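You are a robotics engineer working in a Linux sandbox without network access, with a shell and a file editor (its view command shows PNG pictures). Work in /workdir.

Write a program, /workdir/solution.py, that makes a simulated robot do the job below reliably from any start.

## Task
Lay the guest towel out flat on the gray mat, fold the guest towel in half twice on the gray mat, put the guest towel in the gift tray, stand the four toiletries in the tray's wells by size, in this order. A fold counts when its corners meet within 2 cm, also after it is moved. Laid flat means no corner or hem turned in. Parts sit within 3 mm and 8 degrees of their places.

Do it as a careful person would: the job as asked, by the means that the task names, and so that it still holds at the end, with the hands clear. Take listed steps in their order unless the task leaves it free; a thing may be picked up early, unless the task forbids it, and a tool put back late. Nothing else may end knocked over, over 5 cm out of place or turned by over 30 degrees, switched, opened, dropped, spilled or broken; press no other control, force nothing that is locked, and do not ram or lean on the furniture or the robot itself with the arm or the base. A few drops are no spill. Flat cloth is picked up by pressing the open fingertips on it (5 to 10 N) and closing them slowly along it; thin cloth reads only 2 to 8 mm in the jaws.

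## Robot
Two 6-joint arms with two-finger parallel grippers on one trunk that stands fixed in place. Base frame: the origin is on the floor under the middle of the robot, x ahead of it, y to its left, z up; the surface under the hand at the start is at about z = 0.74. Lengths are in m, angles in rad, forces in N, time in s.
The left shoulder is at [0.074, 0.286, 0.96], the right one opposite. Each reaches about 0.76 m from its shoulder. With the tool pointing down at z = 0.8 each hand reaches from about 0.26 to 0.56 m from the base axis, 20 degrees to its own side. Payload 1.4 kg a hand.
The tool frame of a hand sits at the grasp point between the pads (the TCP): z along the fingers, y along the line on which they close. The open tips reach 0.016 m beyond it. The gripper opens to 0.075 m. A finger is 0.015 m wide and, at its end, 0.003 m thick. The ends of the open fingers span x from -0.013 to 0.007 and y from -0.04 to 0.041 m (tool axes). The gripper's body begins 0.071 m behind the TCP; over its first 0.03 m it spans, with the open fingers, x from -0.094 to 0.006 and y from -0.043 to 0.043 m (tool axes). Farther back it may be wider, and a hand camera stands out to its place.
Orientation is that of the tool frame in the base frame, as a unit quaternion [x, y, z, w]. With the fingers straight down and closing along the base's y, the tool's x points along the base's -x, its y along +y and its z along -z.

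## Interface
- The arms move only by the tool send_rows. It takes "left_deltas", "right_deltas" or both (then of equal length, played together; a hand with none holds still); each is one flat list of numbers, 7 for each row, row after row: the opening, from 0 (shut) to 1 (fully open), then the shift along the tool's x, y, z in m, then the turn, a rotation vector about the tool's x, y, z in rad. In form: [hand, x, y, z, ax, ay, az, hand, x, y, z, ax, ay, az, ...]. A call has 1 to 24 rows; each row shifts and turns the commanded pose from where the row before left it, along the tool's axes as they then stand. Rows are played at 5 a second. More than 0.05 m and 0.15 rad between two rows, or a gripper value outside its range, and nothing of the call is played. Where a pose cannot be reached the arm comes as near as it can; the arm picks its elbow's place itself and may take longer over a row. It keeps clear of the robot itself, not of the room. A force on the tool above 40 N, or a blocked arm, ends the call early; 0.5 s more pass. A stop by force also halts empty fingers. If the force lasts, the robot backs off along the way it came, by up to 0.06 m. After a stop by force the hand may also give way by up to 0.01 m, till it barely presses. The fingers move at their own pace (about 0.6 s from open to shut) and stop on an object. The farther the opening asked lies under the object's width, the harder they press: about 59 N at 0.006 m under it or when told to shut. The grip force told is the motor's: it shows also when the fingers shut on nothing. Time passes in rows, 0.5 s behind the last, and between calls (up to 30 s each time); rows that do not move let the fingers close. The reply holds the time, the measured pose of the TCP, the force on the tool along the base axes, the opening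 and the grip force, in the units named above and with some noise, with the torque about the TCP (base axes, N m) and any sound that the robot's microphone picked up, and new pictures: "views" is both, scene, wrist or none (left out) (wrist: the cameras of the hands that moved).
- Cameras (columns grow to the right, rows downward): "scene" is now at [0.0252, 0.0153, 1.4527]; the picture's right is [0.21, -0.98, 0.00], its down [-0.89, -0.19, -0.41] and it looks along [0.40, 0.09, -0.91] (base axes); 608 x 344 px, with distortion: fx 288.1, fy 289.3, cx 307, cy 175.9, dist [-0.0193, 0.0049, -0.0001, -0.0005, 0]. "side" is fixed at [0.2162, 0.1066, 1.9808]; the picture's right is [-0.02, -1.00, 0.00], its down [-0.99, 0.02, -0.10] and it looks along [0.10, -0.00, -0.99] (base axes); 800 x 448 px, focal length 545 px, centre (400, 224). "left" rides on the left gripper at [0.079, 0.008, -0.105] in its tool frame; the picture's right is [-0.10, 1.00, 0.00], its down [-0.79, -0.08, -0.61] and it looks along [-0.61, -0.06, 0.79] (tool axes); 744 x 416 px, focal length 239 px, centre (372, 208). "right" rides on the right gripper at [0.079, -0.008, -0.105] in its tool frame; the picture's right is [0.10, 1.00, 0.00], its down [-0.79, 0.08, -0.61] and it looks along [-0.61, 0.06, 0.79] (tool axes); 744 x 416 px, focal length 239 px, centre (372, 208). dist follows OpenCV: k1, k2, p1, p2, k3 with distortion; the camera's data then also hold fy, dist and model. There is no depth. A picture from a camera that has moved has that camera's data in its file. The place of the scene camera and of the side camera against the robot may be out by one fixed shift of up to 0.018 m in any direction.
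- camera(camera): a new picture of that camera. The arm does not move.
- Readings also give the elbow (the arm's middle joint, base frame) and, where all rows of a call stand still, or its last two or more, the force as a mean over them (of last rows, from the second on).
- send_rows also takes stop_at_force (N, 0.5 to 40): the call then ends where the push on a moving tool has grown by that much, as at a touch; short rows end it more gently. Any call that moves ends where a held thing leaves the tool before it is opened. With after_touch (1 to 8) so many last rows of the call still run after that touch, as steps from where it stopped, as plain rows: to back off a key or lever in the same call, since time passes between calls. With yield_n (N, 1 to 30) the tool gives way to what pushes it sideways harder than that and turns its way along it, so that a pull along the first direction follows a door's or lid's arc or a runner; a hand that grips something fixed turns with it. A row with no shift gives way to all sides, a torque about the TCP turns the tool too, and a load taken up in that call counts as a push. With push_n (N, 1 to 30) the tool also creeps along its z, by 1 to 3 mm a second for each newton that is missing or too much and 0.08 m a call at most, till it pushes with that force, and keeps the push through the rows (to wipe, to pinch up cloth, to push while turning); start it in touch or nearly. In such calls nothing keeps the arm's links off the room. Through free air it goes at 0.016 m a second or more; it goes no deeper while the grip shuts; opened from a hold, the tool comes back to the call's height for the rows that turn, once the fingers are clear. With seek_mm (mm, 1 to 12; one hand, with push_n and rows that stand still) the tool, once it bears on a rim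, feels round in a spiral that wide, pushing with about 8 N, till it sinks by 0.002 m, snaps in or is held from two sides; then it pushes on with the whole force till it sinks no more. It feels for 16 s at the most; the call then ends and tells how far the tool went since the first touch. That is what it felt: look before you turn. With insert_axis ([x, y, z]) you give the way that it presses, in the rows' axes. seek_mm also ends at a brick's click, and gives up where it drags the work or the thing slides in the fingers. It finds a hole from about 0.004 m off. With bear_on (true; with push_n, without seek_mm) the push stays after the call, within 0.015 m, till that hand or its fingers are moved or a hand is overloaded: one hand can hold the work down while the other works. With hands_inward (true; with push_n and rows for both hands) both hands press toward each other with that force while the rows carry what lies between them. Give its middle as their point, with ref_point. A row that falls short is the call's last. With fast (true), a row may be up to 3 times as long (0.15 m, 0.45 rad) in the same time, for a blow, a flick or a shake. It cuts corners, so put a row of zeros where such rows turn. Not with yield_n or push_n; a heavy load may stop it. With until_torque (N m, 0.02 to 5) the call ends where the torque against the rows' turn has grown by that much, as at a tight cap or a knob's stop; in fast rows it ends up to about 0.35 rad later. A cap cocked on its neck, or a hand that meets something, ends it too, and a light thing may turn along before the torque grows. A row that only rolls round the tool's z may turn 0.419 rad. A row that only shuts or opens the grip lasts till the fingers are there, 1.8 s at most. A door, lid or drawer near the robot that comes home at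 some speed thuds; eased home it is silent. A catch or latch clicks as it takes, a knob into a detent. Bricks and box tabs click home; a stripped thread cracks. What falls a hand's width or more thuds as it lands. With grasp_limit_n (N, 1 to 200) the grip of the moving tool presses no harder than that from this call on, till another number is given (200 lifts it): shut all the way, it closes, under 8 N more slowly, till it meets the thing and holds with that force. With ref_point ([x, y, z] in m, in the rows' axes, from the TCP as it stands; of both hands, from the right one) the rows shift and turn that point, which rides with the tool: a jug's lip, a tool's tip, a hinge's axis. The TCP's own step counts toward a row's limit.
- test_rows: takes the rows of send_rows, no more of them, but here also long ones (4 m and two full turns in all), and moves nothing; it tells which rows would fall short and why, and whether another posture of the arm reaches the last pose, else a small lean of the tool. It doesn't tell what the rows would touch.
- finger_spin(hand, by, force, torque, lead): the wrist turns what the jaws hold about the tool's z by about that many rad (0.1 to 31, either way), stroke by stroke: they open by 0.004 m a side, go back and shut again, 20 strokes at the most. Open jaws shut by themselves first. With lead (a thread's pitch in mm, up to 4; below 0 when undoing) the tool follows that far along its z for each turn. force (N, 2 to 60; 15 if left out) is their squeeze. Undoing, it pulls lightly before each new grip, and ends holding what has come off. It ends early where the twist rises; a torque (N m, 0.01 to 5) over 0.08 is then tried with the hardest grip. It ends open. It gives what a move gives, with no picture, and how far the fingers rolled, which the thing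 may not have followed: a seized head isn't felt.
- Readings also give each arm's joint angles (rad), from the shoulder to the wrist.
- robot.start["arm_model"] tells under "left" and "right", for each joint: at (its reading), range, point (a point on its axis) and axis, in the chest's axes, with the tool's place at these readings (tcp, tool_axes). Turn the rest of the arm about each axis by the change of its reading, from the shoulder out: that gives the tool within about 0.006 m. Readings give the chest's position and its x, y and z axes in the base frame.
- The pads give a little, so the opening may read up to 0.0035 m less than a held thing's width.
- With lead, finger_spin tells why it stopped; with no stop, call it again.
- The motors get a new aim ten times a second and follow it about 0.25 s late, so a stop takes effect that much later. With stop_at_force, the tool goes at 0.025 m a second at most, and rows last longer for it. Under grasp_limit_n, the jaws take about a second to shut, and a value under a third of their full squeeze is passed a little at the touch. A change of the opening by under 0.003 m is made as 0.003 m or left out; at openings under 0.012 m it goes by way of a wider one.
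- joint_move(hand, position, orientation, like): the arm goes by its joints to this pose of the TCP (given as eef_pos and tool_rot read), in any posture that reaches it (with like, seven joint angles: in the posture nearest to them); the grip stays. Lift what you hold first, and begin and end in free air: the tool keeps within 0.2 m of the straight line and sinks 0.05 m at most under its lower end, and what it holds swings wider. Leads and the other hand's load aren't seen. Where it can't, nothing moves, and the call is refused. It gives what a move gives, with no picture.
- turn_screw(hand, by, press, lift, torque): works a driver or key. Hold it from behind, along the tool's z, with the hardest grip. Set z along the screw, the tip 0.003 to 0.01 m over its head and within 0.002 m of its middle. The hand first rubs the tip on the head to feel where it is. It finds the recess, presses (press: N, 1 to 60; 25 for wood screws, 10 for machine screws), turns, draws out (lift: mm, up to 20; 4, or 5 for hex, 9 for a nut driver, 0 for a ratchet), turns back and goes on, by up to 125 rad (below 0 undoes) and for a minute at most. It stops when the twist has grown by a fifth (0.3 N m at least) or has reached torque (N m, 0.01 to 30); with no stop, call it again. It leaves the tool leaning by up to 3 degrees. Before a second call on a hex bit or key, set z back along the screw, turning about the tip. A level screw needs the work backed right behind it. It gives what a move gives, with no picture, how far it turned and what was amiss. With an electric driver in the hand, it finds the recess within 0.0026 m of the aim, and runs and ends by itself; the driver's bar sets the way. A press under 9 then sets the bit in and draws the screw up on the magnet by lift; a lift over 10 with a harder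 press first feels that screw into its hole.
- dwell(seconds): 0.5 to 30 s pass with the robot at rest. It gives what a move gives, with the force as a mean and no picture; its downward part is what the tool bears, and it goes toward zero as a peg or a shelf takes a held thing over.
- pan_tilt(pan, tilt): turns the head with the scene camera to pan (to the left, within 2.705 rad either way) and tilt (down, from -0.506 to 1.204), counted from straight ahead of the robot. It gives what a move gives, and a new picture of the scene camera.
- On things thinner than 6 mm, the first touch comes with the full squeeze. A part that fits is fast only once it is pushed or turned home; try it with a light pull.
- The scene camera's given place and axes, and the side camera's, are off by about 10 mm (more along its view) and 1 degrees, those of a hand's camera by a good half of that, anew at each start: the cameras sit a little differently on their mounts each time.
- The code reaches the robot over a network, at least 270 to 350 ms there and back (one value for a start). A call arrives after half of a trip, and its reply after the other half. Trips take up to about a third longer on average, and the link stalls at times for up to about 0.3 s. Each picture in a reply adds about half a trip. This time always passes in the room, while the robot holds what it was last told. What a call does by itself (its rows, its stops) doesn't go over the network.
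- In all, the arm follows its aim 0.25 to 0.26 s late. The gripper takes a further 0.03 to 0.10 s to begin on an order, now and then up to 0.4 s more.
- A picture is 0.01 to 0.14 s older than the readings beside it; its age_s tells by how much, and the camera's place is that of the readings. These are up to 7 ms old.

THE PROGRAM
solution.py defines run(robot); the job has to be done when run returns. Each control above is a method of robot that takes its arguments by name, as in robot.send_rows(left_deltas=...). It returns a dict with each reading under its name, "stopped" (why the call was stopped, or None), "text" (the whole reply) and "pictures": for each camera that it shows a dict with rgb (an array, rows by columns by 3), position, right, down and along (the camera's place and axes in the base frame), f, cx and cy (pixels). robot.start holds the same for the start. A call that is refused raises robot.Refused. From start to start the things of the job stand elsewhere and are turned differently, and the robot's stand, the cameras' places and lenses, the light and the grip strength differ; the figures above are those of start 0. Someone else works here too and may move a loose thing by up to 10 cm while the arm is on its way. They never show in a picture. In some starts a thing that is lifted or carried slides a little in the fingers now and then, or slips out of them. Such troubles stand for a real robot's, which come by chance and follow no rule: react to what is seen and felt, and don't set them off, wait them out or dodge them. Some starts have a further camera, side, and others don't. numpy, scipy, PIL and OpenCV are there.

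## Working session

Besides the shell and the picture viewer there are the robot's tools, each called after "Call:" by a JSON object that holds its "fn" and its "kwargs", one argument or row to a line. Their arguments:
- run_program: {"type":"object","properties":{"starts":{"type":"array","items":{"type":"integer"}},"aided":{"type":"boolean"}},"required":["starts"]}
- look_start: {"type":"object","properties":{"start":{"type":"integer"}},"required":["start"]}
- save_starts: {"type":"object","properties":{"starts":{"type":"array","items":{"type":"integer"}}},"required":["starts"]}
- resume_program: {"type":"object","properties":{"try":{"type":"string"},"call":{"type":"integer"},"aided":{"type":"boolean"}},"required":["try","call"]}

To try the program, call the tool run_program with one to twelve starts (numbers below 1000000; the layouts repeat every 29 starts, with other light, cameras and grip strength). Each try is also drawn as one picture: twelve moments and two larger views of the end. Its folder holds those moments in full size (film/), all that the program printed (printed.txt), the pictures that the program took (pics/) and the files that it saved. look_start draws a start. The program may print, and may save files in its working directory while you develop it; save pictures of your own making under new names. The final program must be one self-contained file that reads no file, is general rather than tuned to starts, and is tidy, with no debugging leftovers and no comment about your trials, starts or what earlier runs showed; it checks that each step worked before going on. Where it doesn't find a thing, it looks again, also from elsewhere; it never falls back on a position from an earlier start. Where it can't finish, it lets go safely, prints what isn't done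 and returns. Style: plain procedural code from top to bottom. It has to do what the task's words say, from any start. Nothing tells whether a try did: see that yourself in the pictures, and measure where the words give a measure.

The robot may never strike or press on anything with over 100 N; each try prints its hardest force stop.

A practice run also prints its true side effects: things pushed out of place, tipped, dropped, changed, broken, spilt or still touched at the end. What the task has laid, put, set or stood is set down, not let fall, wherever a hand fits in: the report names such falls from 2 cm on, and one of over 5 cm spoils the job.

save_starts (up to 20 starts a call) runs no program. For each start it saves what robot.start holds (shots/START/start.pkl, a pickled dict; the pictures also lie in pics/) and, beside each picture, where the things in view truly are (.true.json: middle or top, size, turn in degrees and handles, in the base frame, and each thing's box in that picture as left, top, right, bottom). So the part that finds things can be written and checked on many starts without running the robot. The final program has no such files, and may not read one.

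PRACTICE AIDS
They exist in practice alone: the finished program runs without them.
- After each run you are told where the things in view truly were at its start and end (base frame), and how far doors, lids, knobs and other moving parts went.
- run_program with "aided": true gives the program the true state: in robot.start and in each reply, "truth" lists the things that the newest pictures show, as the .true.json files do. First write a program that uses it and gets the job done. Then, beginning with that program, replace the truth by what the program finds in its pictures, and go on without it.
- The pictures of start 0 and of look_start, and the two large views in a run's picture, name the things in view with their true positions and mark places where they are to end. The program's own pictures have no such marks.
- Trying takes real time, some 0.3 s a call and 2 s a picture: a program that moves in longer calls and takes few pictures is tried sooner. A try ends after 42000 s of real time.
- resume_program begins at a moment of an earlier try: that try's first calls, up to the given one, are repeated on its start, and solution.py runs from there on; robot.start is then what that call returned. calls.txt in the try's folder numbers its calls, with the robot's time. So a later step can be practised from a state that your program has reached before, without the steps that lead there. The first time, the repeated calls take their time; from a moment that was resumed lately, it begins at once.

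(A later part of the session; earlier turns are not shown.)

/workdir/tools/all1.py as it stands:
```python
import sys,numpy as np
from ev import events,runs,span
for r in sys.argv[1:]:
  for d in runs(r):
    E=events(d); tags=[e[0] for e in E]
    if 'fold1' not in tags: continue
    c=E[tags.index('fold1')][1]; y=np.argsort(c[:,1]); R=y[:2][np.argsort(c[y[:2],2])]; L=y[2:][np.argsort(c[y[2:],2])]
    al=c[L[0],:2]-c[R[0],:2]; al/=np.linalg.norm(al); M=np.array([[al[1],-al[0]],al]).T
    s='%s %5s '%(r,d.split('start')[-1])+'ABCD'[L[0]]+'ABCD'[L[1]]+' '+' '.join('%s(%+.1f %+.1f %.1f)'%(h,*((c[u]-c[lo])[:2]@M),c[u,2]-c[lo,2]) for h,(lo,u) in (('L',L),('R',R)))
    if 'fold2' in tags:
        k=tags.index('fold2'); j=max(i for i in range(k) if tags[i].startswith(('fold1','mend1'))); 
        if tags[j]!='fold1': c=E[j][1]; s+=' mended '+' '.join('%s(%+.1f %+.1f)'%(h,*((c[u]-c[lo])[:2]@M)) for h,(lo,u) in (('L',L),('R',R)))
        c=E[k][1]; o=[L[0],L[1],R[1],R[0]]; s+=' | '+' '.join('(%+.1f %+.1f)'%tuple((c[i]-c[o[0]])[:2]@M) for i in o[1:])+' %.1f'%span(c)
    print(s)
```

```bash
cd /workdir; grep -vE '^  #' tmp/fake_start21/log.txt | grep -v TOWEL | sed -n 15,32p | cut -c1-200; python3 -c "print([1392+29*v+l for v,l in enumerate([0,12,6,3,21,22,15,1,9,10,13,17])])"; df -h /workdir | tail -1
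```

```text
[45] drift left [0.001  0.0025] [1.5153 0.     0.    ] [0.3742 0.5296]
[45] drift right [0.004 0.007] [1.4801 0.5    0.    ] [0.3731 0.2365]
[49] down left [ 0.0007 -0.      0.0022] [ 1.5153 -0.0945  0.    ] [-0.7, 1.2, -1.0]
[52] down right [0.0014 0.0049 0.0003] [ 1.4801 -0.0945  0.5   ] [-0.1, -0.1, -0.5]
[57] squeeze 0.1
[57] closed left [ 0.0007 -0.      0.0021] 0.005 [-0.7, 1.2, -1.0]
[59] squeeze 0.0
[59] closed right [0.001  0.0011 0.0002] 0.005 [-0.1, -0.1, -0.5]
[62] stretch 0.018 -4.0877135010219945e-11
[64] stretch 0.009 -3.870131992655956e-11
[65] stretch 0.0 -3.809469406590438e-11
[65] spread -3.809469406590438e-11 0.05 [np.float64(0.3653388807822075), np.float64(0.914594783636059)] [array([1.5742, 0.25  , 0.    ]), array([1.5742, 0.8   , 0.    ])]
[75] set left [-0. -0. -0.] [0.3102 0.5674] [1.5742 0.25   0.    ]
[75] set right [ 0. -0.  0.] [0.3114 0.2334] [1.5742 0.8    0.    ]
[84] uneven [1.0704 0.8452 0.5611 0.3682 0.    ] 1.0116485238330952
[84] crowded 0.02111621156557686
[84] pair AB -0.58 0.45 0.3760053191113129 [0.045, 0.02] 1.7310270110729586 1.642103791580187
[88] drift left [-0.     0.002] [1.4601 0.     0.    ] [0.309  0.5642]
[1392, 1433, 1456, 1482, 1529, 1559, 1581, 1596, 1633, 1663, 1695, 1728]
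/dev/vda        252G  2.2G   79G   3% /
```

```bash
cd /workdir; mkdir -p tmp/src_027; cp src/*.py tmp/src_027/
```

```text
(no output)
```

Call:
{"fn": "run_program", "kwargs": {
  "starts": [1392,1433,1456,1482,1529,1559,1581,1596,1633,1663,1695,1728],
  "aided": true
}}

```text
start 1392: the program ran to its end; ended at 452 s after 170 calls; force stops 0; side effects: none; picture: runs/027_start1392/film.png
truly, at the start (base frame, m): guest towel middle [0.393, 0.382, 0.761], its own corners [[0.353, 0.488, 0.743], [0.325, 0.331, 0.743], [0.294, 0.279, 0.743], [0.407, 0.476, 0.787]], 31% lying open; gray mat top [0.371, 0.19, 0.74], turned -90.0 degrees; gift tray top [0.401, -0.074, 0.755], turned -90.0 degrees; gift tray middle [0.401, -0.11, 0.762], turned -90.0 degrees; hand cream pot middle [0.233, -0.092, 0.774], turned -90.0 degrees; rose oil vial middle [0.233, -0.218, 0.785], turned -90.0 degrees; bath salts tube middle [0.244, -0.005, 0.779], turned 74.0 degrees; balm stick middle [0.233, -0.16, 0.783], turned -90.0 degrees; black prep board middle [0.361, -0.11, 0.745], turned -90.0 degrees
truly, at the end (base frame, m): guest towel middle [0.392, 0.162, 0.753], its own corners [[0.303, 0.232, 0.743], [0.314, 0.239, 0.749], [0.279, 0.222, 0.757], [0.462, 0.251, 0.743]], 31% lying open; gray mat top [0.371, 0.19, 0.74], turned -90.0 degrees; gift tray top [0.401, -0.074, 0.755], turned -90.0 degrees; gift tray middle [0.401, -0.11, 0.762], turned -90.0 degrees; hand cream pot middle [0.233, -0.092, 0.774], turned -90.0 degrees; rose oil vial middle [0.233, -0.218, 0.785], turned -90.0 degrees; bath salts tube middle [0.244, -0.005, 0.779], turned 74.0 degrees; balm stick middle [0.233, -0.16, 0.783], turned -90.0 degrees; black prep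 board middle [0.361, -0.11, 0.745], turned -90.0 degrees

start 1433: the program ran to its end; ended at 357 s after 141 calls; force stops 0; side effects: none; picture: runs/027_start1433/film.png
truly, at the start (base frame, m): guest towel middle [0.343, 0.382, 0.761], its own corners [[0.303, 0.488, 0.743], [0.275, 0.331, 0.743], [0.244, 0.279, 0.743], [0.357, 0.476, 0.787]], 31% lying open; gray mat top [0.321, 0.19, 0.74], turned -90.0 degrees; gift tray top [0.396, 0.039, 0.755], turned -83.0 degrees; gift tray middle [0.401, 0.004, 0.762], turned -83.0 degrees; hand cream pot middle [0.21, -0.057, 0.774], turned -90.0 degrees; rose oil vial middle [0.211, -0.183, 0.785], turned -90.0 degrees; bath salts tube middle [0.21, 0.023, 0.779], turned -90.0 degrees; balm stick middle [0.29, -0.203, 0.783], turned -176.0 degrees; black prep board middle [0.339, -0.074, 0.745], turned -90.0 degrees
truly, at the end (base frame, m): guest towel middle [0.397, 0.35, 0.758], its own corners [[0.491, 0.417, 0.759], [0.315, 0.399, 0.743], [0.284, 0.396, 0.743], [0.311, 0.391, 0.754]], 27% lying open; gray mat top [0.321, 0.19, 0.74], turned -90.0 degrees; gift tray top [0.396, 0.039, 0.755], turned -83.0 degrees; gift tray middle [0.401, 0.004, 0.762], turned -83.0 degrees; hand cream pot middle [0.21, -0.057, 0.774], turned -90.0 degrees; rose oil vial middle [0.211, -0.183, 0.785], turned -90.0 degrees; bath salts tube middle [0.21, 0.023, 0.779], turned -90.0 degrees; balm stick middle [0.29, -0.203, 0.783], turned -176.0 degrees

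start 1456: the program ran to its end; ended at 321 s after 123 calls; force stops 0; side effects: none; picture: runs/027_start1456/film.png
truly, at the start (base frame, m): guest towel middle [0.493, 0.432, 0.761], its own corners [[0.453, 0.538, 0.743], [0.425, 0.382, 0.743], [0.394, 0.329, 0.743], [0.507, 0.526, 0.787]], 31% lying open; gray mat top [0.471, 0.24, 0.74], turned -90.0 degrees; gift tray top [0.501, -0.024, 0.755], turned -90.0 degrees; gift tray middle [0.501, -0.06, 0.762], turned -90.0 degrees; hand cream pot middle [0.333, -0.042, 0.774], turned -90.0 degrees; rose oil vial middle [0.327, -0.19, 0.785], turned 85.0 degrees; bath salts tube middle [0.333, 0.038, 0.779], turned -90.0 degrees; balm stick middle [0.333, -0.11, 0.783], turned -90.0 degrees; black prep board middle [0.461, -0.06, 0.745], turned -90.0 degrees
truly, at the end (base frame, m): guest towel middle [0.396, 0.31, 0.749], its own corners [[0.418, 0.511, 0.743], [0.411, 0.387, 0.743], [0.265, 0.179, 0.743], [0.275, 0.238, 0.745]], 53% lying open; gray mat top [0.471, 0.24, 0.74], turned -90.0 degrees; gift tray top [0.503, -0.027, 0.755], turned -90.0 degrees; gift tray middle [0.502, -0.063, 0.762], turned -90.0 degrees; hand cream pot middle [0.335, -0.045, 0.774], turned -90.0 degrees; rose oil vial middle [0.328, -0.193, 0.785], turned 85.0 degrees; bath salts tube middle [0.335, 0.035, 0.779], turned -90.0 degrees; balm stick middle [0.334, -0.113, 0.783], turned -90.0 degrees

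start 1482: the program ran to its end; ended at 395 s after 151 calls; force stops 0; side effects: none; picture: runs/027_start1482/film.png
truly, at the start (base frame, m): guest towel middle [0.443, 0.432, 0.761], its own corners [[0.403, 0.538, 0.743], [0.375, 0.381, 0.743], [0.344, 0.329, 0.743], [0.457, 0.526, 0.787]], 31% lying open; gray mat top [0.421, 0.24, 0.74], turned -90.0 degrees; gift tray top [0.452, -0.006, 0.755], turned -87.0 degrees; gift tray middle [0.454, -0.042, 0.762], turned -87.0 degrees; hand cream pot middle [0.285, -0.033, 0.774], turned -87.0 degrees; rose oil vial middle [0.292, -0.159, 0.785], turned -87.0 degrees; bath salts tube middle [0.281, 0.047, 0.779], turned -87.0 degrees; balm stick middle [0.298, -0.115, 0.783], turned 85.0 degrees; black prep board middle [0.414, -0.044, 0.745], turned -87.0 degrees
truly, at the end (base frame, m): guest towel middle [0.444, -0.007, 0.768], its own corners [[0.523, -0.061, 0.758], [0.534, -0.065, 0.766], [0.548, -0.045, 0.762], [0.536, -0.047, 0.781]], 27% lying open; gray mat top [0.421, 0.24, 0.74], turned -90.0 degrees; gift tray top [0.452, -0.006, 0.755], turned -87.0 degrees; gift tray middle [0.454, -0.042, 0.762], turned -87.0 degrees; hand cream pot middle [0.285, -0.033, 0.774], turned -87.0 degrees; rose oil vial middle [0.292, -0.159, 0.785], turned -87.0 degrees; bath salts tube middle [0.281, 0.047, 0.779], turned -87.0 degrees; balm stick middle [0.298, -0.115, 0.783], turned 85.0 degrees; black prep board middle [0.414, -0.044, 0.745], turned -87.0 degrees

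start 1529: the program ran to its end; ended at 560 s after 209 calls; force stops 3, the hardest at 124 N; side effects: none; picture: runs/027_start1529/film.png
truly, at the start (base frame, m): guest towel middle [0.493, 0.432, 0.761], its own corners [[0.453, 0.538, 0.743], [0.425, 0.382, 0.743], [0.394, 0.329, 0.743], [0.507, 0.526, 0.787]], 31% lying open; gray mat top [0.471, 0.24, 0.74], turned -90.0 degrees; gift tray top [0.525, 0.072, 0.755], turned -103.0 degrees; gift tray middle [0.517, 0.037, 0.762], turned -103.0 degrees; hand cream pot middle [0.408, -0.212, 0.77], turned 109.0 degrees; rose oil vial middle [0.333, -0.168, 0.785], turned -90.0 degrees; bath salts tube middle [0.333, 0.038, 0.779], turned -90.0 degrees; balm stick middle [0.333, -0.11, 0.783], turned -90.0 degrees; black prep board middle [0.461, -0.06, 0.745], turned -90.0 degrees
truly, at the end (base frame, m): guest towel middle [0.447, 0.315, 0.752], its own corners [[0.372, 0.367, 0.744], [0.34, 0.331, 0.743], [0.34, 0.359, 0.743], [0.359, 0.38, 0.756]], 29% lying open; gray mat top [0.471, 0.24, 0.74], turned -90.0 degrees; gift tray top [0.525, 0.072, 0.755], turned -103.0 degrees; gift tray middle [0.517, 0.037, 0.762], turned -103.0 degrees; hand cream pot middle [0.408, -0.212, 0.77], turned 109.0 degrees; rose oil vial middle [0.333, -0.168, 0.785], turned -90.0 degrees; bath salts tube middle [0.333, 0.038, 0.779], turned -90.0 degrees; balm stick middle [0.333, -0.11, 0.783], turned -90.0 degrees; black prep board middle [0.461, -0.06, 0.745], turned -90.0 degrees

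start 1559: the program ran to its end; ended at 337 s after 130 calls; force stops 0; side effects: none; picture: runs/027_start1559/film.png
truly, at the start (base frame, m): guest towel middle [0.443, 0.332, 0.761], its own corners [[0.403, 0.438, 0.743], [0.375, 0.282, 0.743], [0.344, 0.229, 0.743], [0.457, 0.426, 0.787]], 31% lying open; gray mat top [0.421, 0.14, 0.74], turned -90.0 degrees; gift tray top [0.531, -0.049, 0.755], turned -90.0 degrees; gift tray middle [0.531, -0.085, 0.762], turned -90.0 degrees; hand cream pot middle [0.29, -0.138, 0.774], turned -89.0 degrees; rose oil vial middle [0.292, -0.264, 0.785], turned -89.0 degrees; bath salts tube middle [0.292, -0.034, 0.779], turned 78.0 degrees; balm stick middle [0.291, -0.206, 0.783], turned -89.0 degrees; black prep board middle [0.418, -0.153, 0.745], turned -89.0 degrees
truly, at the end (base frame, m): guest towel middle [0.547, -0.067, 0.769], its own corners [[0.639, -0.124, 0.758], [0.644, -0.102, 0.767], [0.644, -0.082, 0.769], [0.624, -0.11, 0.785]], 27% lying open; gray mat top [0.421, 0.14, 0.74], turned -90.0 degrees; gift tray top [0.532, -0.049, 0.755], turned -90.0 degrees; gift tray middle [0.532, -0.085, 0.762], turned -90.0 degrees; hand cream pot middle [0.29, -0.138, 0.774], turned -89.0 degrees; rose oil vial middle [0.292, -0.264, 0.785], turned -89.0 degrees; bath salts tube middle [0.292, -0.034, 0.779], turned 78.0 degrees; balm stick middle [0.291, -0.206, 0.783], turned -89.0 degrees; black prep board middle [0.418, -0.154, 0.745], turned -89.0 degrees

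start 1581: the program ran to its end; ended at 318 s after 119 calls; force stops 0; side effects: none; picture: runs/027_start1581/film.png
truly, at the start (base frame, m): guest towel middle [0.493, 0.532, 0.761], its own corners [[0.453, 0.638, 0.743], [0.425, 0.481, 0.743], [0.394, 0.429, 0.743], [0.507, 0.626, 0.787]], 31% lying open; gray mat top [0.471, 0.34, 0.74], turned -90.0 degrees; gift tray top [0.501, 0.076, 0.755], turned -90.0 degrees; gift tray middle [0.501, 0.04, 0.762], turned -90.0 degrees; hand cream pot middle [0.333, 0.058, 0.774], turned -90.0 degrees; rose oil vial middle [0.333, -0.068, 0.785], turned -90.0 degrees; bath salts tube middle [0.333, 0.138, 0.779], turned -90.0 degrees; balm stick middle [0.335, -0.02, 0.783], turned 11.0 degrees; black prep board middle [0.461, 0.04, 0.745], turned -90.0 degrees
truly, at the end (base frame, m): guest towel middle [0.443, 0.565, 0.754], its own corners [[0.506, 0.655, 0.744], [0.499, 0.648, 0.752], [0.475, 0.676, 0.755], [0.497, 0.639, 0.771]], 29% lying open; gray mat top [0.471, 0.34, 0.74], turned -90.0 degrees; gift tray top [0.501, 0.076, 0.755], turned -90.0 degrees; gift tray middle [0.501, 0.04, 0.762], turned -90.0 degrees; hand cream pot middle [0.333, 0.058, 0.774], turned -90.0 degrees; rose oil vial middle [0.333, -0.068, 0.785], turned -90.0 degrees; bath salts tube middle [0.333, 0.138, 0.779], turned -90.0 degrees; balm stick middle [0.335, -0.02, 0.783], turned 11.0 degrees

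start 1596: the program ran to its end; ended at 431 s after 164 calls; force stops 2, the hardest at 78 N; side effects: none; picture: runs/027_start1596/film.png
truly, at the start (base frame, m): guest towel middle [0.393, 0.382, 0.761], its own corners [[0.353, 0.488, 0.743], [0.325, 0.331, 0.743], [0.294, 0.279, 0.743], [0.407, 0.476, 0.787]], 31% lying open; gray mat top [0.371, 0.19, 0.74], turned -90.0 degrees; gift tray top [0.401, 0.048, 0.755], turned -90.0 degrees; gift tray middle [0.401, 0.012, 0.762], turned -90.0 degrees; hand cream pot middle [0.331, -0.257, 0.771], turned 178.0 degrees; rose oil vial middle [0.25, -0.209, 0.785], turned -108.0 degrees; bath salts tube middle [0.233, -0.012, 0.779], turned -90.0 degrees; balm stick middle [0.233, -0.16, 0.783], turned -90.0 degrees; black prep board middle [0.361, -0.11, 0.745], turned -90.0 degrees
truly, at the end (base frame, m): guest towel middle [0.391, 0.051, 0.771], its own corners [[0.325, 0.092, 0.758], [0.296, 0.102, 0.771], [0.289, 0.089, 0.764], [0.315, 0.11, 0.796]], 26% lying open; gray mat top [0.371, 0.19, 0.74], turned -90.0 degrees; gift tray top [0.401, 0.048, 0.755], turned -90.0 degrees; gift tray middle [0.401, 0.012, 0.762], turned -90.0 degrees; hand cream pot middle [0.331, -0.257, 0.771], turned 178.0 degrees; rose oil vial middle [0.25, -0.209, 0.785], turned -108.0 degrees; bath salts tube middle [0.233, -0.012, 0.779], turned -90.0 degrees; balm stick middle [0.233, -0.16, 0.783], turned -90.0 degrees; black prep board middle [0.361, -0.11, 0.745], turned -90.0 degrees

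start 1633: the program ran to its end; ended at 549 s after 211 calls; force stops 1, the hardest at 44 N; side effects: none; picture: runs/027_start1633/film.png
truly, at the start (base frame, m): guest towel middle [0.393, 0.382, 0.761], its own corners [[0.353, 0.488, 0.743], [0.325, 0.332, 0.743], [0.294, 0.279, 0.743], [0.407, 0.476, 0.787]], 31% lying open; gray mat top [0.371, 0.19, 0.74], turned -90.0 degrees; gift tray top [0.401, -0.074, 0.755], turned -90.0 degrees; gift tray middle [0.401, -0.11, 0.762], turned -90.0 degrees; hand cream pot middle [0.233, -0.092, 0.774], turned -90.0 degrees; rose oil vial middle [0.233, -0.218, 0.785], turned -90.0 degrees; bath salts tube middle [0.233, -0.012, 0.779], turned -90.0 degrees; balm stick middle [0.249, -0.165, 0.783], turned -114.0 degrees; black prep board middle [0.361, -0.11, 0.745], turned -90.0 degrees
truly, at the end (base frame, m): guest towel middle [0.415, -0.073, 0.769], its own corners [[0.337, -0.009, 0.758], [0.326, -0.013, 0.768], [0.312, -0.04, 0.759], [0.329, -0.015, 0.776]], 27% lying open; gray mat top [0.371, 0.19, 0.74], turned -90.0 degrees; gift tray top [0.401, -0.074, 0.755], turned -90.0 degrees; gift tray middle [0.401, -0.11, 0.762], turned -90.0 degrees; hand cream pot middle [0.233, -0.092, 0.774], turned -90.0 degrees; rose oil vial middle [0.233, -0.218, 0.785], turned -90.0 degrees; bath salts tube middle [0.233, -0.012, 0.779], turned -90.0 degrees; balm stick middle [0.249, -0.165, 0.783], turned -114.0 degrees; black prep board middle [0.361, -0.11, 0.745], turned -90.0 degrees

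start 1663: the program ran to its end; ended at 573 s after 215 calls; force stops 0; side effects: none; picture: runs/027_start1663/film.png
truly, at the start (base frame, m): guest towel middle [0.393, 0.432, 0.761], its own corners [[0.353, 0.538, 0.743], [0.325, 0.382, 0.743], [0.294, 0.329, 0.743], [0.407, 0.526, 0.787]], 31% lying open; gray mat top [0.371, 0.24, 0.74], turned -90.0 degrees; gift tray top [0.505, 0.07, 0.755], turned 178.0 degrees; gift tray middle [0.469, 0.071, 0.762], turned 178.0 degrees; hand cream pot middle [0.255, 0.001, 0.774], turned -89.0 degrees; rose oil vial middle [0.258, -0.125, 0.785], turned -89.0 degrees; bath salts tube middle [0.358, -0.121, 0.779], turned 92.0 degrees; balm stick middle [0.284, 0.064, 0.783], turned 167.0 degrees; black prep board middle [0.383, -0.014, 0.745], turned -89.0 degrees
truly, at the end (base frame, m): guest towel middle [0.351, 0.442, 0.753], its own corners [[0.43, 0.505, 0.743], [0.397, 0.546, 0.743], [0.398, 0.515, 0.753], [0.406, 0.531, 0.783]], 28% lying open; gray mat top [0.371, 0.24, 0.74], turned -90.0 degrees; gift tray top [0.505, 0.069, 0.755], turned 178.0 degrees; gift tray middle [0.469, 0.071, 0.762], turned 178.0 degrees; hand cream pot middle [0.255, 0.001, 0.774], turned -89.0 degrees; rose oil vial middle [0.258, -0.125, 0.785], turned -89.0 degrees; bath salts tube middle [0.358, -0.121, 0.779], turned 92.0 degrees; balm stick middle [0.284, 0.064, 0.783], turned 167.0 degrees

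start 1695: the program ran to its end; ended at 344 s after 134 calls; force stops 0; side effects: none; picture: runs/027_start1695/film.png
truly, at the start (base frame, m): guest towel middle [0.393, 0.432, 0.761], its own corners [[0.353, 0.538, 0.743], [0.325, 0.381, 0.743], [0.294, 0.329, 0.743], [0.407, 0.526, 0.787]], 31% lying open; gray mat top [0.371, 0.24, 0.74], turned -90.0 degrees; gift tray top [0.401, -0.024, 0.755], turned -90.0 degrees; gift tray middle [0.401, -0.06, 0.762], turned -90.0 degrees; hand cream pot middle [0.233, -0.042, 0.774], turned -90.0 degrees; rose oil vial middle [0.241, -0.23, 0.754], turned -1.0 degrees; bath salts tube middle [0.233, 0.038, 0.779], turned -90.0 degrees; balm stick middle [0.243, -0.102, 0.783], turned 125.0 degrees; black prep board middle [0.361, -0.06, 0.745], turned -90.0 degrees
truly, at the end (base frame, m): guest towel middle [0.43, 0.379, 0.755], its own corners [[0.405, 0.477, 0.743], [0.347, 0.446, 0.743], [0.325, 0.445, 0.745], [0.368, 0.426, 0.764]], 28% lying open; gray mat top [0.371, 0.24, 0.74], turned -90.0 degrees; gift tray top [0.401, -0.024, 0.755], turned -90.0 degrees; gift tray middle [0.401, -0.06, 0.762], turned -90.0 degrees; hand cream pot middle [0.233, -0.042, 0.774], turned -90.0 degrees; rose oil vial middle [0.241, -0.23, 0.754], turned -1.0 degrees; bath salts tube middle [0.233, 0.038, 0.779], turned -90.0 degrees; balm stick middle [0.243, -0.102, 0.783], turned 125.0 degrees

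start 1728: the program ran to its end; ended at 468 s after 179 calls; force stops 1, the hardest at 44 N; side effects: none; picture: runs/027_start1728/film.png
truly, at the start (base frame, m): guest towel middle [0.493, 0.432, 0.761], its own corners [[0.453, 0.538, 0.743], [0.425, 0.381, 0.743], [0.394, 0.329, 0.743], [0.507, 0.526, 0.787]], 31% lying open; gray mat top [0.471, 0.24, 0.74], turned -90.0 degrees; gift tray top [0.494, -0.022, 0.755], turned -90.0 degrees; gift tray middle [0.494, -0.058, 0.762], turned -90.0 degrees; hand cream pot middle [0.326, -0.04, 0.774], turned -90.0 degrees; rose oil vial middle [0.343, -0.172, 0.785], turned 101.0 degrees; bath salts tube middle [0.326, 0.04, 0.779], turned -90.0 degrees; balm stick middle [0.327, -0.108, 0.783], turned -90.0 degrees; black prep board middle [0.454, -0.058, 0.745], turned -90.0 degrees
truly, at the end (base frame, m): guest towel middle [0.464, 0.229, 0.756], its own corners [[0.503, 0.312, 0.748], [0.378, 0.271, 0.743], [0.349, 0.253, 0.743], [0.38, 0.275, 0.76]], 27% lying open; gray mat top [0.471, 0.24, 0.74], turned -90.0 degrees; gift tray top [0.494, -0.022, 0.755], turned -90.0 degrees; gift tray middle [0.494, -0.058, 0.762], turned -90.0 degrees; hand cream pot middle [0.326, -0.04, 0.774], turned -90.0 degrees; rose oil vial middle [0.343, -0.172, 0.785], turned 101.0 degrees; bath salts tube middle [0.326, 0.04, 0.779], turned -90.0 degrees; balm stick middle [0.327, -0.108, 0.783], turned -90.0 degrees; black prep board middle [0.454, -0.058, 0.745], turned -90.0 degrees
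```

```bash
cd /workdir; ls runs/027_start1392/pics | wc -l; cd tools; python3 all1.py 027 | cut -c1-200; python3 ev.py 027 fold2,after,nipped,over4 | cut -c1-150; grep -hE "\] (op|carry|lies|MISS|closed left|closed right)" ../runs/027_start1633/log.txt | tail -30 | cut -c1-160
```

```text
154
027  1392 AB L(+0.5 -1.2 0.7) R(-1.0 -0.9 0.1) | (+0.5 -1.2) (-1.5 +1.8) (+0.4 -2.8) 5.0
027  1433 AB L(+0.8 -0.8 1.4) R(-0.0 -0.2 0.7) | (+1.1 -0.4) (-0.7 +2.5) (+0.3 -0.8) 3.4
027  1482 AB L(+0.4 -0.6 1.2) R(+0.0 +0.1 0.9) | (+0.3 -0.2) (-1.0 +1.0) (-0.7 -1.2) 2.2
027  1529 AB L(+0.3 +0.0 0.5) R(+0.3 +0.5 0.9) | (+0.3 -0.2) (+0.6 +0.0) (+1.1 -2.7) 2.9
027  1559 AB L(-0.1 -0.3 1.5) R(-0.0 -0.3 0.6) | (+0.2 -0.4) (-0.6 +0.3) (+0.7 -3.1) 3.6
027  1581 AB L(-1.1 -0.4 1.1) R(-1.6 -0.7 1.1) | (-0.7 -0.7) (-3.2 +1.9) (-0.8 -1.6) 4.3
027  1596 AB L(+0.9 -0.8 1.4) R(+1.1 -0.3 0.9) | (+1.1 -0.5) (-0.6 +3.2) (-0.1 -0.2) 4.1
027  1633 AB L(-0.6 -0.4 1.2) R(-1.3 -0.0 1.1) | (-0.6 -0.4) (-2.4 +0.8) (-0.7 -1.3) 2.8
027  1663 AB L(+0.8 -0.7 1.3) R(-0.5 -0.5 0.6) | (+0.9 -0.7) (-0.1 +1.9) (+0.6 -2.1) 4.1
027  1695 AB L(+0.1 -0.5 1.4) R(+0.2 +0.2 0.6) | (+0.3 -0.4) (-0.6 +3.0) (-2.2 -0.8) 4.1
027  1728 AB L(-0.2 -0.8 0.7) R(-0.6 -0.4 0.5) | (-0.1 -0.8) (-1.5 +2.9) (-0.4 -2.0) 5.1
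1392 {'inset': 0.011, 'flap1': 0.04, 'from2': 0.03, 'depth2': 0.035, 'flap2': 0.055, 'acros
   fold2        (+0.6 +0.1 0.2) (-0.6 +0.6 0.8) (+2.4 -1.3 1.9) (-2.2 +0.5 1.9) span 5.0 at 40.5 43.0 top 5.0 #147
   nipped       (+0.7 -0.4 0.8) (-0.3 +0.7 1.1) (+0.7 -0.6 3.4) (-1.0 +0.4 2.4) span 2.0 at 40.2 41.5 top 5.0 #158
   over4        (-1.1 -2.0 18.8) (-0.1 -0.2 18.9) (-1.3 -0.4 21.7) (+2.5 +2.7 4.4) span 5.9 at 50.0 20.5 top 21.9 #161
   after mat    (-0.4 -3.7 0.2) (+0.3 -2.6 0.8) (-1.4 -6.1 1.6) (+1.5 +12.2 0.2) span 18.5 at 34.0 23.6 top 4.9 #167
1433 {'inset': 0.02, 'flap1': 0.038, 'from2': 0.03, 'depth2': 0.035, 'flap2': 0.055, 'acros
   fold2        (-0.4 -0.1 0.2) (-0.6 +1.0 1.1) (+2.0 -1.2 1.8) (-1.1 +0.3 2.1) span 3.4 at 34.1 61.8 top 5.6 #118
   nipped       (-0.8 +0.0 1.0) (-0.2 +0.8 1.2) (+1.0 -0.9 3.9) (+0.0 +0.0 2.7) span 2.1 at 34.3 59.4 top 5.5 #129
   over4        (+4.4 +1.8 0.3) (-0.9 -0.5 17.1) (-2.1 -0.9 20.6) (-1.5 -0.4 18.5) span 7.0 at 49.8 37.6 top 20.6 #132
   after mat    (+1.6 +14.1 1.8) (-0.2 -3.5 0.2) (-0.5 -6.6 0.2) (-1.0 -3.9 1.3) span 20.8 at 35.0 40.1 top 4.3 #138
1482 {'inset': 0.02, 'flap1': 0.04, 'from2': 0.03, 'depth2': 0.035, 'flap2': 0.045, 'across
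   fold2        (+0.1 +0.4 0.2) (-0.1 +0.7 1.5) (+1.1 -0.6 1.6) (-1.1 -0.4 2.7) span 2.2 at 42.5 57.1 top 4.0 #103
   after slide  (+0.1 +0.3 0.2) (-0.1 +0.6 1.5) (+1.1 -0.7 1.6) (-1.1 -0.3 2.7) span 2.2 at 42.6 57.1 top 3.9 #113
   nipped       (-0.2 +0.1 0.2) (+0.4 +0.4 1.4) (+0.1 +0.0 1.9) (-0.2 -0.6 3.9) span 1.3 at 42.2 55.1 top 3.9 #118
   over4        (+1.0 -0.3 17.4) (+1.2 +0.1 18.5) (-0.4 +0.5 19.1) (-1.7 -0.2 20.5) span 2.9 at 43.3 39.1 top 20.5 #121
   after mat    (-0.0 +0.2 0.2) (-0.0 +0.7 1.0) (+1.1 -0.8 0.7) (-1.0 -0.2 2.6) span 2.2 at 42.3 59.8 top 3.5 #127
   nipped       (+0.2 -0.0 0.2) (+0.5 +0.2 0.8) (-0.6 -0.3 1.2) (-0.2 +0.2 3.6) span 1.2 at 41.8 57.9 top 4.7 #138
   over4        (+0.7 +1.0 19.6) (-0.0 +1.2 19.7) (-0.2 -0.5 20.0) (-0.4 -1.8 22.4) span 3.0 at 35.8 -4.8 top 22.4 #141
   after tray   (-0.6 -1.2 1.7) (-1.0 -0.1 2.5) (+1.0 +1.3 2.1) (+0.8 +0.1 4.0) span 3.0 at 53.5 -5.5 top 5.0 #147
1529 {'inset': 0.011, 'flap1': 0.038, 'from2': 0.03, 'depth2': 0.035, 'flap2': 0.055, 'acro
   fold2        (+0.7 -0.5 0.2) (+0.5 -0.2 0.8) (+0.7 +0.1 1.5) (-2.0 +0.5 2.7) span 2.9 at 46.5 57.4 top 4.9 #106
   nipped       (-0.2 -0.7 0.8) (+0.1 -0.6 0.8) (+0.1 +0.2 0.9) (-0.1 +1.2 3.3) span 1.9 at 46.1 54.7 top 4.9 #117
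   over4        (-1.1 -0.6 16.4) (-0.7 -0.1 17.3) (+0.1 -0.0 17.3) (+1.7 +0.8 19.5) span 3.1 at 56.7 33.1 top 20.6 #120
   after mat    (-1.6 +0.3 0.2) (-1.4 -0.8 0.5) (+0.5 -1.1 0.3) (+2.6 +1.6 0.6) span 4.7 at 34.1 35.2 top 4.2 #126
   nipped       (-1.6 -0.1 1.3) (-1.6 -0.2 1.7) (+0.3 -0.0 1.4) (+2.8 +0.5 3.5) span 4.6 at 37.6 35.0 top 5.1 #136
   over4        (-1.6 -0.1 17.7) (-1.6 -0.4 18.1) (+0.3 +0.0 17.9) (+2.8 +0.5 19.8) span 4.5 at 63.4 8.8 top 20.7 #139
   after tray   (-2.2 -0.4 2.0) (-1.4 -1.1 1.7) (+0.9 -0.6 1.7) (+2.8 +2.0 2.2) span 5.5 at 46.8 13.2 top 5.8 #145
   nipped       (-2.1 -0.1 3.8) (-1.7 -0.1 3.8) (+1.4 -0.4 5.9) (+2.6 +0.6 4.9) span 4.8 at 49.9 12.1 top 7.1 #156
   over4        (-2.1 -0.1 18.8) (-1.7 -0.0 18.8) (+1.4 -0.6 20.9) (+2.5 +0.8 20.4) span 4.7 at 63.4 9.4 top 21.6 #159
   after tray   (-2.6 +0.2 2.1) (-1.8 -0.7 1.7) (+1.1 -1.1 1.7) (+3.2 +1.7 2.1) span 6.0 at 45.9 13.2 top 5.6 #165
   nipped       (-2.1 -1.4 2.5) (-2.2 -0.2 2.5) (+1.1 +0.6 2.3) (+3.2 +0.8 4.3) span 5.7 at 48.2 12.5 top 6.1 #177
   over4        (+2.0 -9.9 1.8) (-3.6 +2.7 19.3) (-0.2 +3.3 19.2) (+1.9 +3.8 21.0) span 13.8 at 54.8 32.6 top 21.7 #180
   after mat    (+1.4 +2.9 0.3) (-2.6 -2.1 0.2) (-0.4 -1.3 0.2) (+1.6 +0.7 1.3) span 6.4 at 39.5 35.6 top 3.4 #186
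   nipped       (+2.3 +0.3 0.4) (-3.5 +0.1 1.5) (-0.3 -0.2 2.2) (+1.4 -0.3 4.0) span 5.8 at 41.0 34.3 top 4.9 #196
   over4        (-1.5 -11.4 1.6) (-2.1 +3.6 18.0) (+1.1 +3.6 19.0) (+2.6 +4.1 20.9) span 16.1 at 53.3 32.4 top 20.9 #199
   after mat    (+0.8 +1.9 0.3) (-2.8 -1.3 0.2) (-0.0 -1.3 0.2) (+2.1 +0.6 1.5) span 5.3 at 35.3 35.9 top 3.2 #205
1559 {'inset': 0.02, 'flap1': 0.042, 'from2': 0.03, 'depth2': 0.035, 'flap2': 0.055, 'acros
   fold2        (+0.8 -0.1 0.2) (+0.4 +0.1 1.1) (+1.1 -0.7 1.3) (-2.2 +0.8 2.6) span 3.6 at 42.9 45.7 top 5.7 #88
   nipped       (+0.1 -0.2 1.0) (+0.1 +0.1 2.7) (+0.3 -0.5 2.5) (-0.3 +0.6 3.5) span 1.3 at 42.6 42.6 top 5.8 #98
   over4        (+0.6 -0.4 17.7) (-0.1 +0.0 19.0) (+0.1 -0.5 18.9) (-0.5 +0.8 19.7) span 1.6 at 43.4 26.5 top 20.4 #101
   after mat    (+0.5 +0.2 0.2) (+0.1 -0.1 1.2) (+1.3 -1.2 1.1) (-2.0 +1.1 2.5) span 4.1 at 43.2 45.9 top 5.3 #107
   nipped       (+0.5 -0.1 1.4) (-0.1 -0.1 2.3) (-0.2 -1.1 2.4) (-0.3 +1.4 3.0) span 2.5 at 42.8 42.8 top 6.1 #118
   over4        (-0.3 +0.8 19.8) (+0.0 +0.0 19.8) (+1.1 +0.0 19.6) (-0.9 -0.8 20.1) span 2.2 at 40.5 -9.5 top 20.7 #121
   after tray   (-1.9 +0.1 1.7) (+0.3 +0.6 2.6) (+2.2 +0.6 2.8) (-0.5 -1.4 4.4) span 4.2 at 63.8 -10.5 top 5.7 #127
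1581 {'inset': 0.011, 'flap1': 0.04, 'from2': 0.03, 'depth2': 0.035, 'flap2': 0.045, 'acros
   fold2        (+0.0 +1.2 0.3) (-0.7 +0.5 1.1) (+2.2 -1.9 1.4) (-1.6 +0.3 3.0) span 4.3 at 49.4 65.5 top 5.1 #118
1596 {'inset': 0.02, 'flap1': 0.038, 'from2': 0.03, 'depth2': 0.035, 'flap2': 0.045, 'acros
   fold2        (-0.6 -0.1 0.2) (-1.1 +1.0 0.8) (+2.6 -0.8 0.4) (-0.8 -0.2 2.4) span 4.1 at 42.8 60.0 top 5.5 #114
   after slide  (-0.3 +0.6 0.2) (+0.6 +1.3 0.7) (+0.0 -2.7 0.4) (-0.3 +0.7 2.5) span 4.0 at 34.7 42.2 top 5.0 #124
   nipped       (+0.0 -0.5 0.2) (+0.8 +0.1 1.1) (-0.6 +0.2 1.4) (-0.3 +0.0 3.4) span 1.4 at 36.9 41.6 top 5.2 #131
   over4        (+1.3 -10.4 0.2) (+2.2 -10.0 1.0) (-1.9 +10.1 19.2) (-1.7 +10.3 21.3) span 20.9 at 45.1 40.0 top 21.3 #134
   after mat    (-0.4 -1.0 0.2) (+0.7 -0.6 1.0) (-0.6 -0.2 1.4) (+0.4 +1.9 3.2) span 3.0 at 33.8 41.4 top 3.9 #140
   nipped       (+0.2 +0.3 0.4) (+0.4 -0.8 2.8) (-0.8 -1.3 5.2) (+0.3 +1.8 4.2) span 3.3 at 35.5 41.2 top 5.2 #151
   over4        (-0.1 -0.3 17.4) (-0.2 -0.4 21.4) (-0.3 -1.2 23.0) (+0.4 +2.0 21.6) span 3.3 at 49.7 9.4 top 23.0 #154
   after tray   (-0.6 +1.9 1.7) (+0.4 -1.1 3.0) (-0.9 -1.8 2.3) (+1.2 +1.0 5.5) span 3.6 at 30.6 9.8 top 5.8 #160
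1633 {'inset': 0.011, 'flap1': 0.042, 'from2': 0.03, 'depth2': 0.035, 'flap2': 0.055, 'acro
   fold2        (+0.2 +0.9 0.3) (-0.2 +0.3 1.6) (+1.1 -1.5 1.7) (-1.1 +0.2 2.4) span 2.8 at 42.9 51.7 top 4.1 #148
   nipped       (+0.3 +0.4 1.6) (-0.1 +0.6 2.1) (-0.5 -1.3 2.0) (+0.4 +0.4 3.8) span 1.9 at 42.1 49.2 top 3.8 #159
   over4        (+0.9 -0.6 17.3) (+0.4 +0.2 18.2) (-1.7 -0.1 18.2) (+0.4 +0.5 19.9) span 2.5 at 48.8 19.1 top 20.0 #162
   after mat    (+1.4 +0.6 0.2) (+0.6 +0.3 1.3) (-2.1 -1.5 0.8) (+0.1 +0.5 2.2) span 4.1 at 30.2 22.1 top 3.4 #168
   nipped       (+1.0 -0.9 0.6) (+1.0 +0.2 2.5) (-2.2 +0.1 2.3) (+0.1 +0.6 3.7) span 3.3 at 31.8 22.1 top 3.9 #178
   over4        (+1.2 -1.2 16.7) (+0.9 +0.6 18.4) (-2.2 -0.2 18.8) (+0.2 +0.9 19.7) span 3.5 at 50.1 -2.5 top 20.5 #181
   after tray   (+0.9 +1.0 1.7) (+0.5 +0.1 2.7) (-2.0 -1.3 2.4) (+0.5 +0.3 3.8) span 3.8 at 33.3 -2.5 top 5.5 #187
   nipped       (+0.3 -0.9 1.7) (+0.5 -0.1 4.3) (-1.7 +1.0 2.8) (+0.9 -0.2 5.2) span 2.9 at 35.5 -2.9 top 6.1 #198
   over4        (+1.1 -0.3 19.2) (+0.3 -0.2 21.7) (-1.9 +0.4 20.1) (+0.6 +0.0 22.8) span 3.1 at 50.9 -1.9 top 23.3 #201
   after tray   (+1.0 +1.1 1.7) (+0.6 +0.0 2.7) (-2.1 -1.4 1.8) (+0.4 +0.3 3.5) span 4.0 at 32.6 -1.9 top 5.4 #207
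1663 {'inset': 0.02, 'flap1': 0.04, 'from2': 0.03, 'depth2': 0.035, 'flap2': 0.055, 'across
   fold2        (+0.2 -0.4 0.2) (-0.4 +0.6 1.3) (+2.1 -0.7 1.9) (-1.8 +0.4 2.4) span 4.1 at 41.1 63.6 top 5.0 #110
   nipped       (+0.3 -1.0 0.2) (-0.2 +0.2 0.8) (+1.0 +0.1 2.8) (-1.0 +0.8 2.7) span 2.2 at 40.5 63.2 top 5.2 #121
   over4        (+1.8 -1.4 18.0) (+1.4 -0.9 17.7) (-0.8 +1.2 20.3) (-2.6 +1.1 18.3) span 5.1 at 44.3 27.2 top 23.4 #124
   after mat    (+0.9 -1.3 0.2) (-0.4 -0.1 0.7) (+1.5 +0.3 1.4) (-1.9 +1.1 1.7) span 3.7 at 44.2 45.3 top 4.6 #130
   nipped       (+0.3 -1.6 0.2) (-0.0 +0.3 0.8) (-0.1 +0.2 1.4) (-0.1 +1.2 3.4) span 2.8 at 43.2 43.7 top 4.3 #141
   over4        (+0.1 -1.0 20.0) (+0.2 +0.5 20.8) (-0.0 -0.4 21.2) (-0.2 +0.9 22.9) span 1.8 at 54.5 -2.8 top 22.9 #144
   after tray   (-0.6 -0.8 1.7) (-0.3 +0.3 2.4) (+1.3 -0.7 1.7) (-0.4 +1.2 3.4) span 2.6 at 56.4 14.5 top 5.4 #150
   nipped       (-0.5 -1.2 1.7) (-0.0 +0.4 3.7) (-0.5 -0.2 2.5) (+1.1 +0.9 5.4) span 2.6 at 56.0 12.2 top 5.9 #161
   over4        (-0.1 -0.7 18.8) (-0.1 +0.3 21.0) (-0.3 +0.0 19.7) (+0.6 +0.3 22.9) span 1.2 at 53.7 -3.4 top 22.9 #164
   after tray   (-1.5 -0.7 1.7) (-0.6 +0.4 2.4) (+0.5 -0.4 1.7) (+1.5 +0.7 3.7) span 3.3 at 55.7 14.8 top 4.8 #170
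   nipped       (-0.0 -0.6 1.6) (-0.3 -0.0 2.0) (-0.4 -0.2 2.6) (+0.7 +0.9 4.5) span 1.7 at 55.7 11.9 top 5.9 #181
   over4        (+8.4 -1.2 2.4) (-2.3 +0.1 17.4) (-3.1 -0.1 17.8) (-3.1 +1.1 20.0) span 11.7 at 39.0 32.4 top 21.9 #184
   after mat    (-4.1 +1.9 0.2) (-0.2 -2.9 0.2) (+2.8 +0.3 0.2) (+1.6 +0.8 0.7) span 7.0 at 39.7 51.9 top 3.2 #190
   nipped       (-2.7 +2.5 0.2) (+0.0 -2.9 0.1) (+0.6 -0.4 0.4) (+2.0 +0.7 3.3) span 6.0 at 39.2 50.2 top 3.8 #202
   over4        (+7.0 +2.1 0.2) (+11.0 -1.6 0.2) (-8.8 -0.8 19.3) (-9.2 +0.2 22.4) span 20.3 at 39.9 39.2 top 22.7 #205
   after mat    (-1.9 +2.2 0.2) (+2.2 -1.1 0.2) (-0.9 -1.0 1.2) (+0.7 -0.2 4.2) span 5.3 at 40.8 52.4 top 4.5 #211
1695 {'inset': 0.011, 'flap1': 0.038, 'from2': 0.03, 'depth2': 0.035, 'flap2': 0.045, 'acro
   fold2        (-0.5 +0.6 0.2) (-0.9 +0.9 1.0) (+2.5 +0.0 2.1) (-1.2 -1.6 2.1) span 4.1 at 43.5 51.5 top 5.1 #110
   nipped       (+0.4 +0.4 0.7) (-0.0 +0.6 1.5) (+1.0 +0.1 4.7) (-1.3 -1.1 2.2) span 2.6 at 42.9 49.7 top 4.9 #121
   over4        (+3.8 +1.0 4.4) (-0.3 -1.2 19.7) (-1.2 -0.6 23.4) (-2.3 +0.8 19.2) span 6.1 at 55.4 41.7 top 23.4 #124
   after mat    (+2.8 +4.4 0.2) (-0.2 -1.4 0.2) (-0.4 -3.6 0.4) (-2.2 +0.7 2.3) span 8.6 at 36.1 44.9 top 4.8 #130
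1728 {'inset': 0.02, 'flap1': 0.042, 'from2': 0.03, 'depth2': 0.035, 'flap2': 0.045, 'acros
   fold2        (-0.0 +0.5 0.2) (-0.9 +0.3 0.8) (+3.0 -0.8 1.4) (-2.0 +0.0 3.5) span 5.1 at 46.7 49.5 top 6.1 #149
   after slide  (+0.6 +0.2 0.2) (+0.2 +0.9 0.8) (-0.6 -3.0 0.9) (-0.1 +2.0 3.5) span 5.0 at 37.6 29.0 top 5.5 #160
   nipped       (+0.3 -0.3 1.4) (+0.3 +0.3 1.6) (-1.2 -0.2 2.4) (+0.6 +0.4 2.9) span 1.9 at 38.5 28.1 top 5.8 #166
   over4        (+4.8 -2.0 0.2) (-1.1 +0.2 17.9) (-2.9 +0.6 18.8) (-1.0 +1.3 18.9) span 8.1 at 55.9 25.9 top 20.2 #169
   after mat    (+3.4 +10.0 0.7) (-0.7 -2.5 0.2) (-2.5 -5.4 0.2) (-0.3 -2.2 1.9) span 16.5 at 40.2 27.8 top 3.7 #175
[424] opened TOWEL [[0.311, 0.224, 0.743], [0.317, 0.224, 0.762], [0.305, 0.203, 0.769], [0.328, 0.221, 0.778]] open 0.27 top 0.779 edges [0.02  0.025 0.031 0.0
[431] after mat TOWEL [[0.308, 0.234, 0.743], [0.305, 0.227, 0.754], [0.287, 0.199, 0.749], [0.307, 0.222, 0.763]] open 0.28 top 0.775 edges [0.013 0.034 0.034 
[431] lies [ 0.0013 -0.0073] 0.16244204498974746
[435] top4 TOWEL [[0.308, 0.234, 0.743], [0.305, 0.227, 0.754], [0.287, 0.199, 0.749], [0.307, 0.222, 0.763]] open 0.28 top 0.775 edges [0.013 0.034 0.034 0.023
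[438] diag4 TOWEL [[0.308, 0.234, 0.743], [0.305, 0.227, 0.754], [0.287, 0.199, 0.749], [0.307, 0.222, 0.763]] open 0.28 top 0.775 edges [0.013 0.034 0.034 0.02
[441] hem4 TOWEL [[0.308, 0.234, 0.743], [0.305, 0.227, 0.754], [0.287, 0.199, 0.749], [0.307, 0.222, 0.763]] open 0.28 top 0.775 edges [0.013 0.034 0.034 0.023
[441] op tray 0.9066431179948402
[441] carry left 1 [-1.5708  0.      0.    ] [-1.5754  0.1     0.    ] [ 0.4107 -0.0753  3.137 ]
[460] closed left [0.0005 0.0046 0.0039] 0.0086 [-4.2, 0.6, 6.9]
[460] nipped TOWEL [[0.309, 0.231, 0.747], [0.319, 0.231, 0.766], [0.318, 0.199, 0.764], [0.324, 0.222, 0.778]] open 0.26 top 0.78 edges [0.021 0.032 0.028 0.03
[467] over4 TOWEL [[0.489, -0.013, 0.908], [0.508, -0.016, 0.925], [0.499, -0.047, 0.929], [0.51, -0.023, 0.938]] open 0.12 top 0.946 edges [0.026 0.033 0.028 0
[476] opened TOWEL [[0.345, -0.016, 0.758], [0.339, -0.018, 0.771], [0.328, -0.044, 0.775], [0.349, -0.021, 0.775]] open 0.26 top 0.796 edges [0.014 0.029 0.031
[483] after tray TOWEL [[0.343, -0.016, 0.758], [0.334, -0.02, 0.768], [0.32, -0.046, 0.765], [0.336, -0.02, 0.779]] open 0.27 top 0.796 edges [0.014 0.03  0.03
[483] lies [-0.0071  0.    ] 0.004630204954845674
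[487] top4 TOWEL [[0.343, -0.016, 0.758], [0.334, -0.02, 0.768], [0.32, -0.046, 0.765], [0.336, -0.02, 0.779]] open 0.27 top 0.796 edges [0.014 0.03  0.034 0.02
[490] diag4 TOWEL [[0.343, -0.016, 0.758], [0.334, -0.02, 0.768], [0.32, -0.046, 0.765], [0.336, -0.02, 0.779]] open 0.27 top 0.796 edges [0.014 0.03  0.034 0.0
[493] end4 TOWEL [[0.343, -0.016, 0.758], [0.334, -0.02, 0.768], [0.32, -0.046, 0.765], [0.336, -0.02, 0.779]] open 0.27 top 0.796 edges [0.014 0.03  0.034 0.02
[496] hem4 TOWEL [[0.343, -0.016, 0.758], [0.334, -0.02, 0.768], [0.32, -0.046, 0.765], [0.336, -0.02, 0.779]] open 0.27 top 0.796 edges [0.014 0.03  0.034 0.02
[496] op tray 0.283409477977463
[496] carry right -1 [1.5708 0.     0.    ] [1.5662 0.     0.    ] [ 0.4077 -0.0753  3.137 ]
[514] closed right [ 0.008  -0.0016  0.0047] 0.0097 [-3.8, 1.8, 11.3]
[514] nipped TOWEL [[0.346, -0.026, 0.758], [0.354, -0.024, 0.784], [0.365, -0.046, 0.769], [0.353, -0.02, 0.793]] open 0.24 top 0.802 edges [0.027 0.029 0.037 
[521] over4 TOWEL [[0.506, -0.008, 0.933], [0.507, -0.016, 0.958], [0.513, -0.038, 0.942], [0.509, -0.013, 0.969]] open 0.1 top 0.974 edges [0.026 0.028 0.037 0
[530] opened TOWEL [[0.337, -0.009, 0.758], [0.327, -0.013, 0.771], [0.317, -0.036, 0.765], [0.345, -0.013, 0.789]] open 0.27 top 0.793 edges [0.017 0.026 0.043
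[536] after tray TOWEL [[0.337, -0.009, 0.758], [0.326, -0.013, 0.768], [0.312, -0.04, 0.759], [0.329, -0.015, 0.776]] open 0.27 top 0.795 edges [0.015 0.032 0.
[536] lies [-0.0038  0.0014] 0.021295324547207173
[540] top4 TOWEL [[0.337, -0.009, 0.758], [0.326, -0.013, 0.768], [0.312, -0.04, 0.759], [0.329, -0.015, 0.776]] open 0.27 top 0.795 edges [0.015 0.032 0.035 0.
[543] diag4 TOWEL [[0.337, -0.009, 0.758], [0.326, -0.013, 0.768], [0.312, -0.04, 0.759], [0.329, -0.015, 0.776]] open 0.27 top 0.795 edges [0.015 0.032 0.035 0
[546] end4 TOWEL [[0.337, -0.009, 0.758], [0.326, -0.013, 0.768], [0.312, -0.04, 0.759], [0.329, -0.015, 0.776]] open 0.27 top 0.795 edges [0.015 0.032 0.035 0.
[548] hem4 TOWEL [[0.337, -0.009, 0.758], [0.326, -0.013, 0.768], [0.312, -0.04, 0.759], [0.329, -0.015, 0.776]] open 0.27 top 0.795 edges [0.015 0.032 0.035 0.
```

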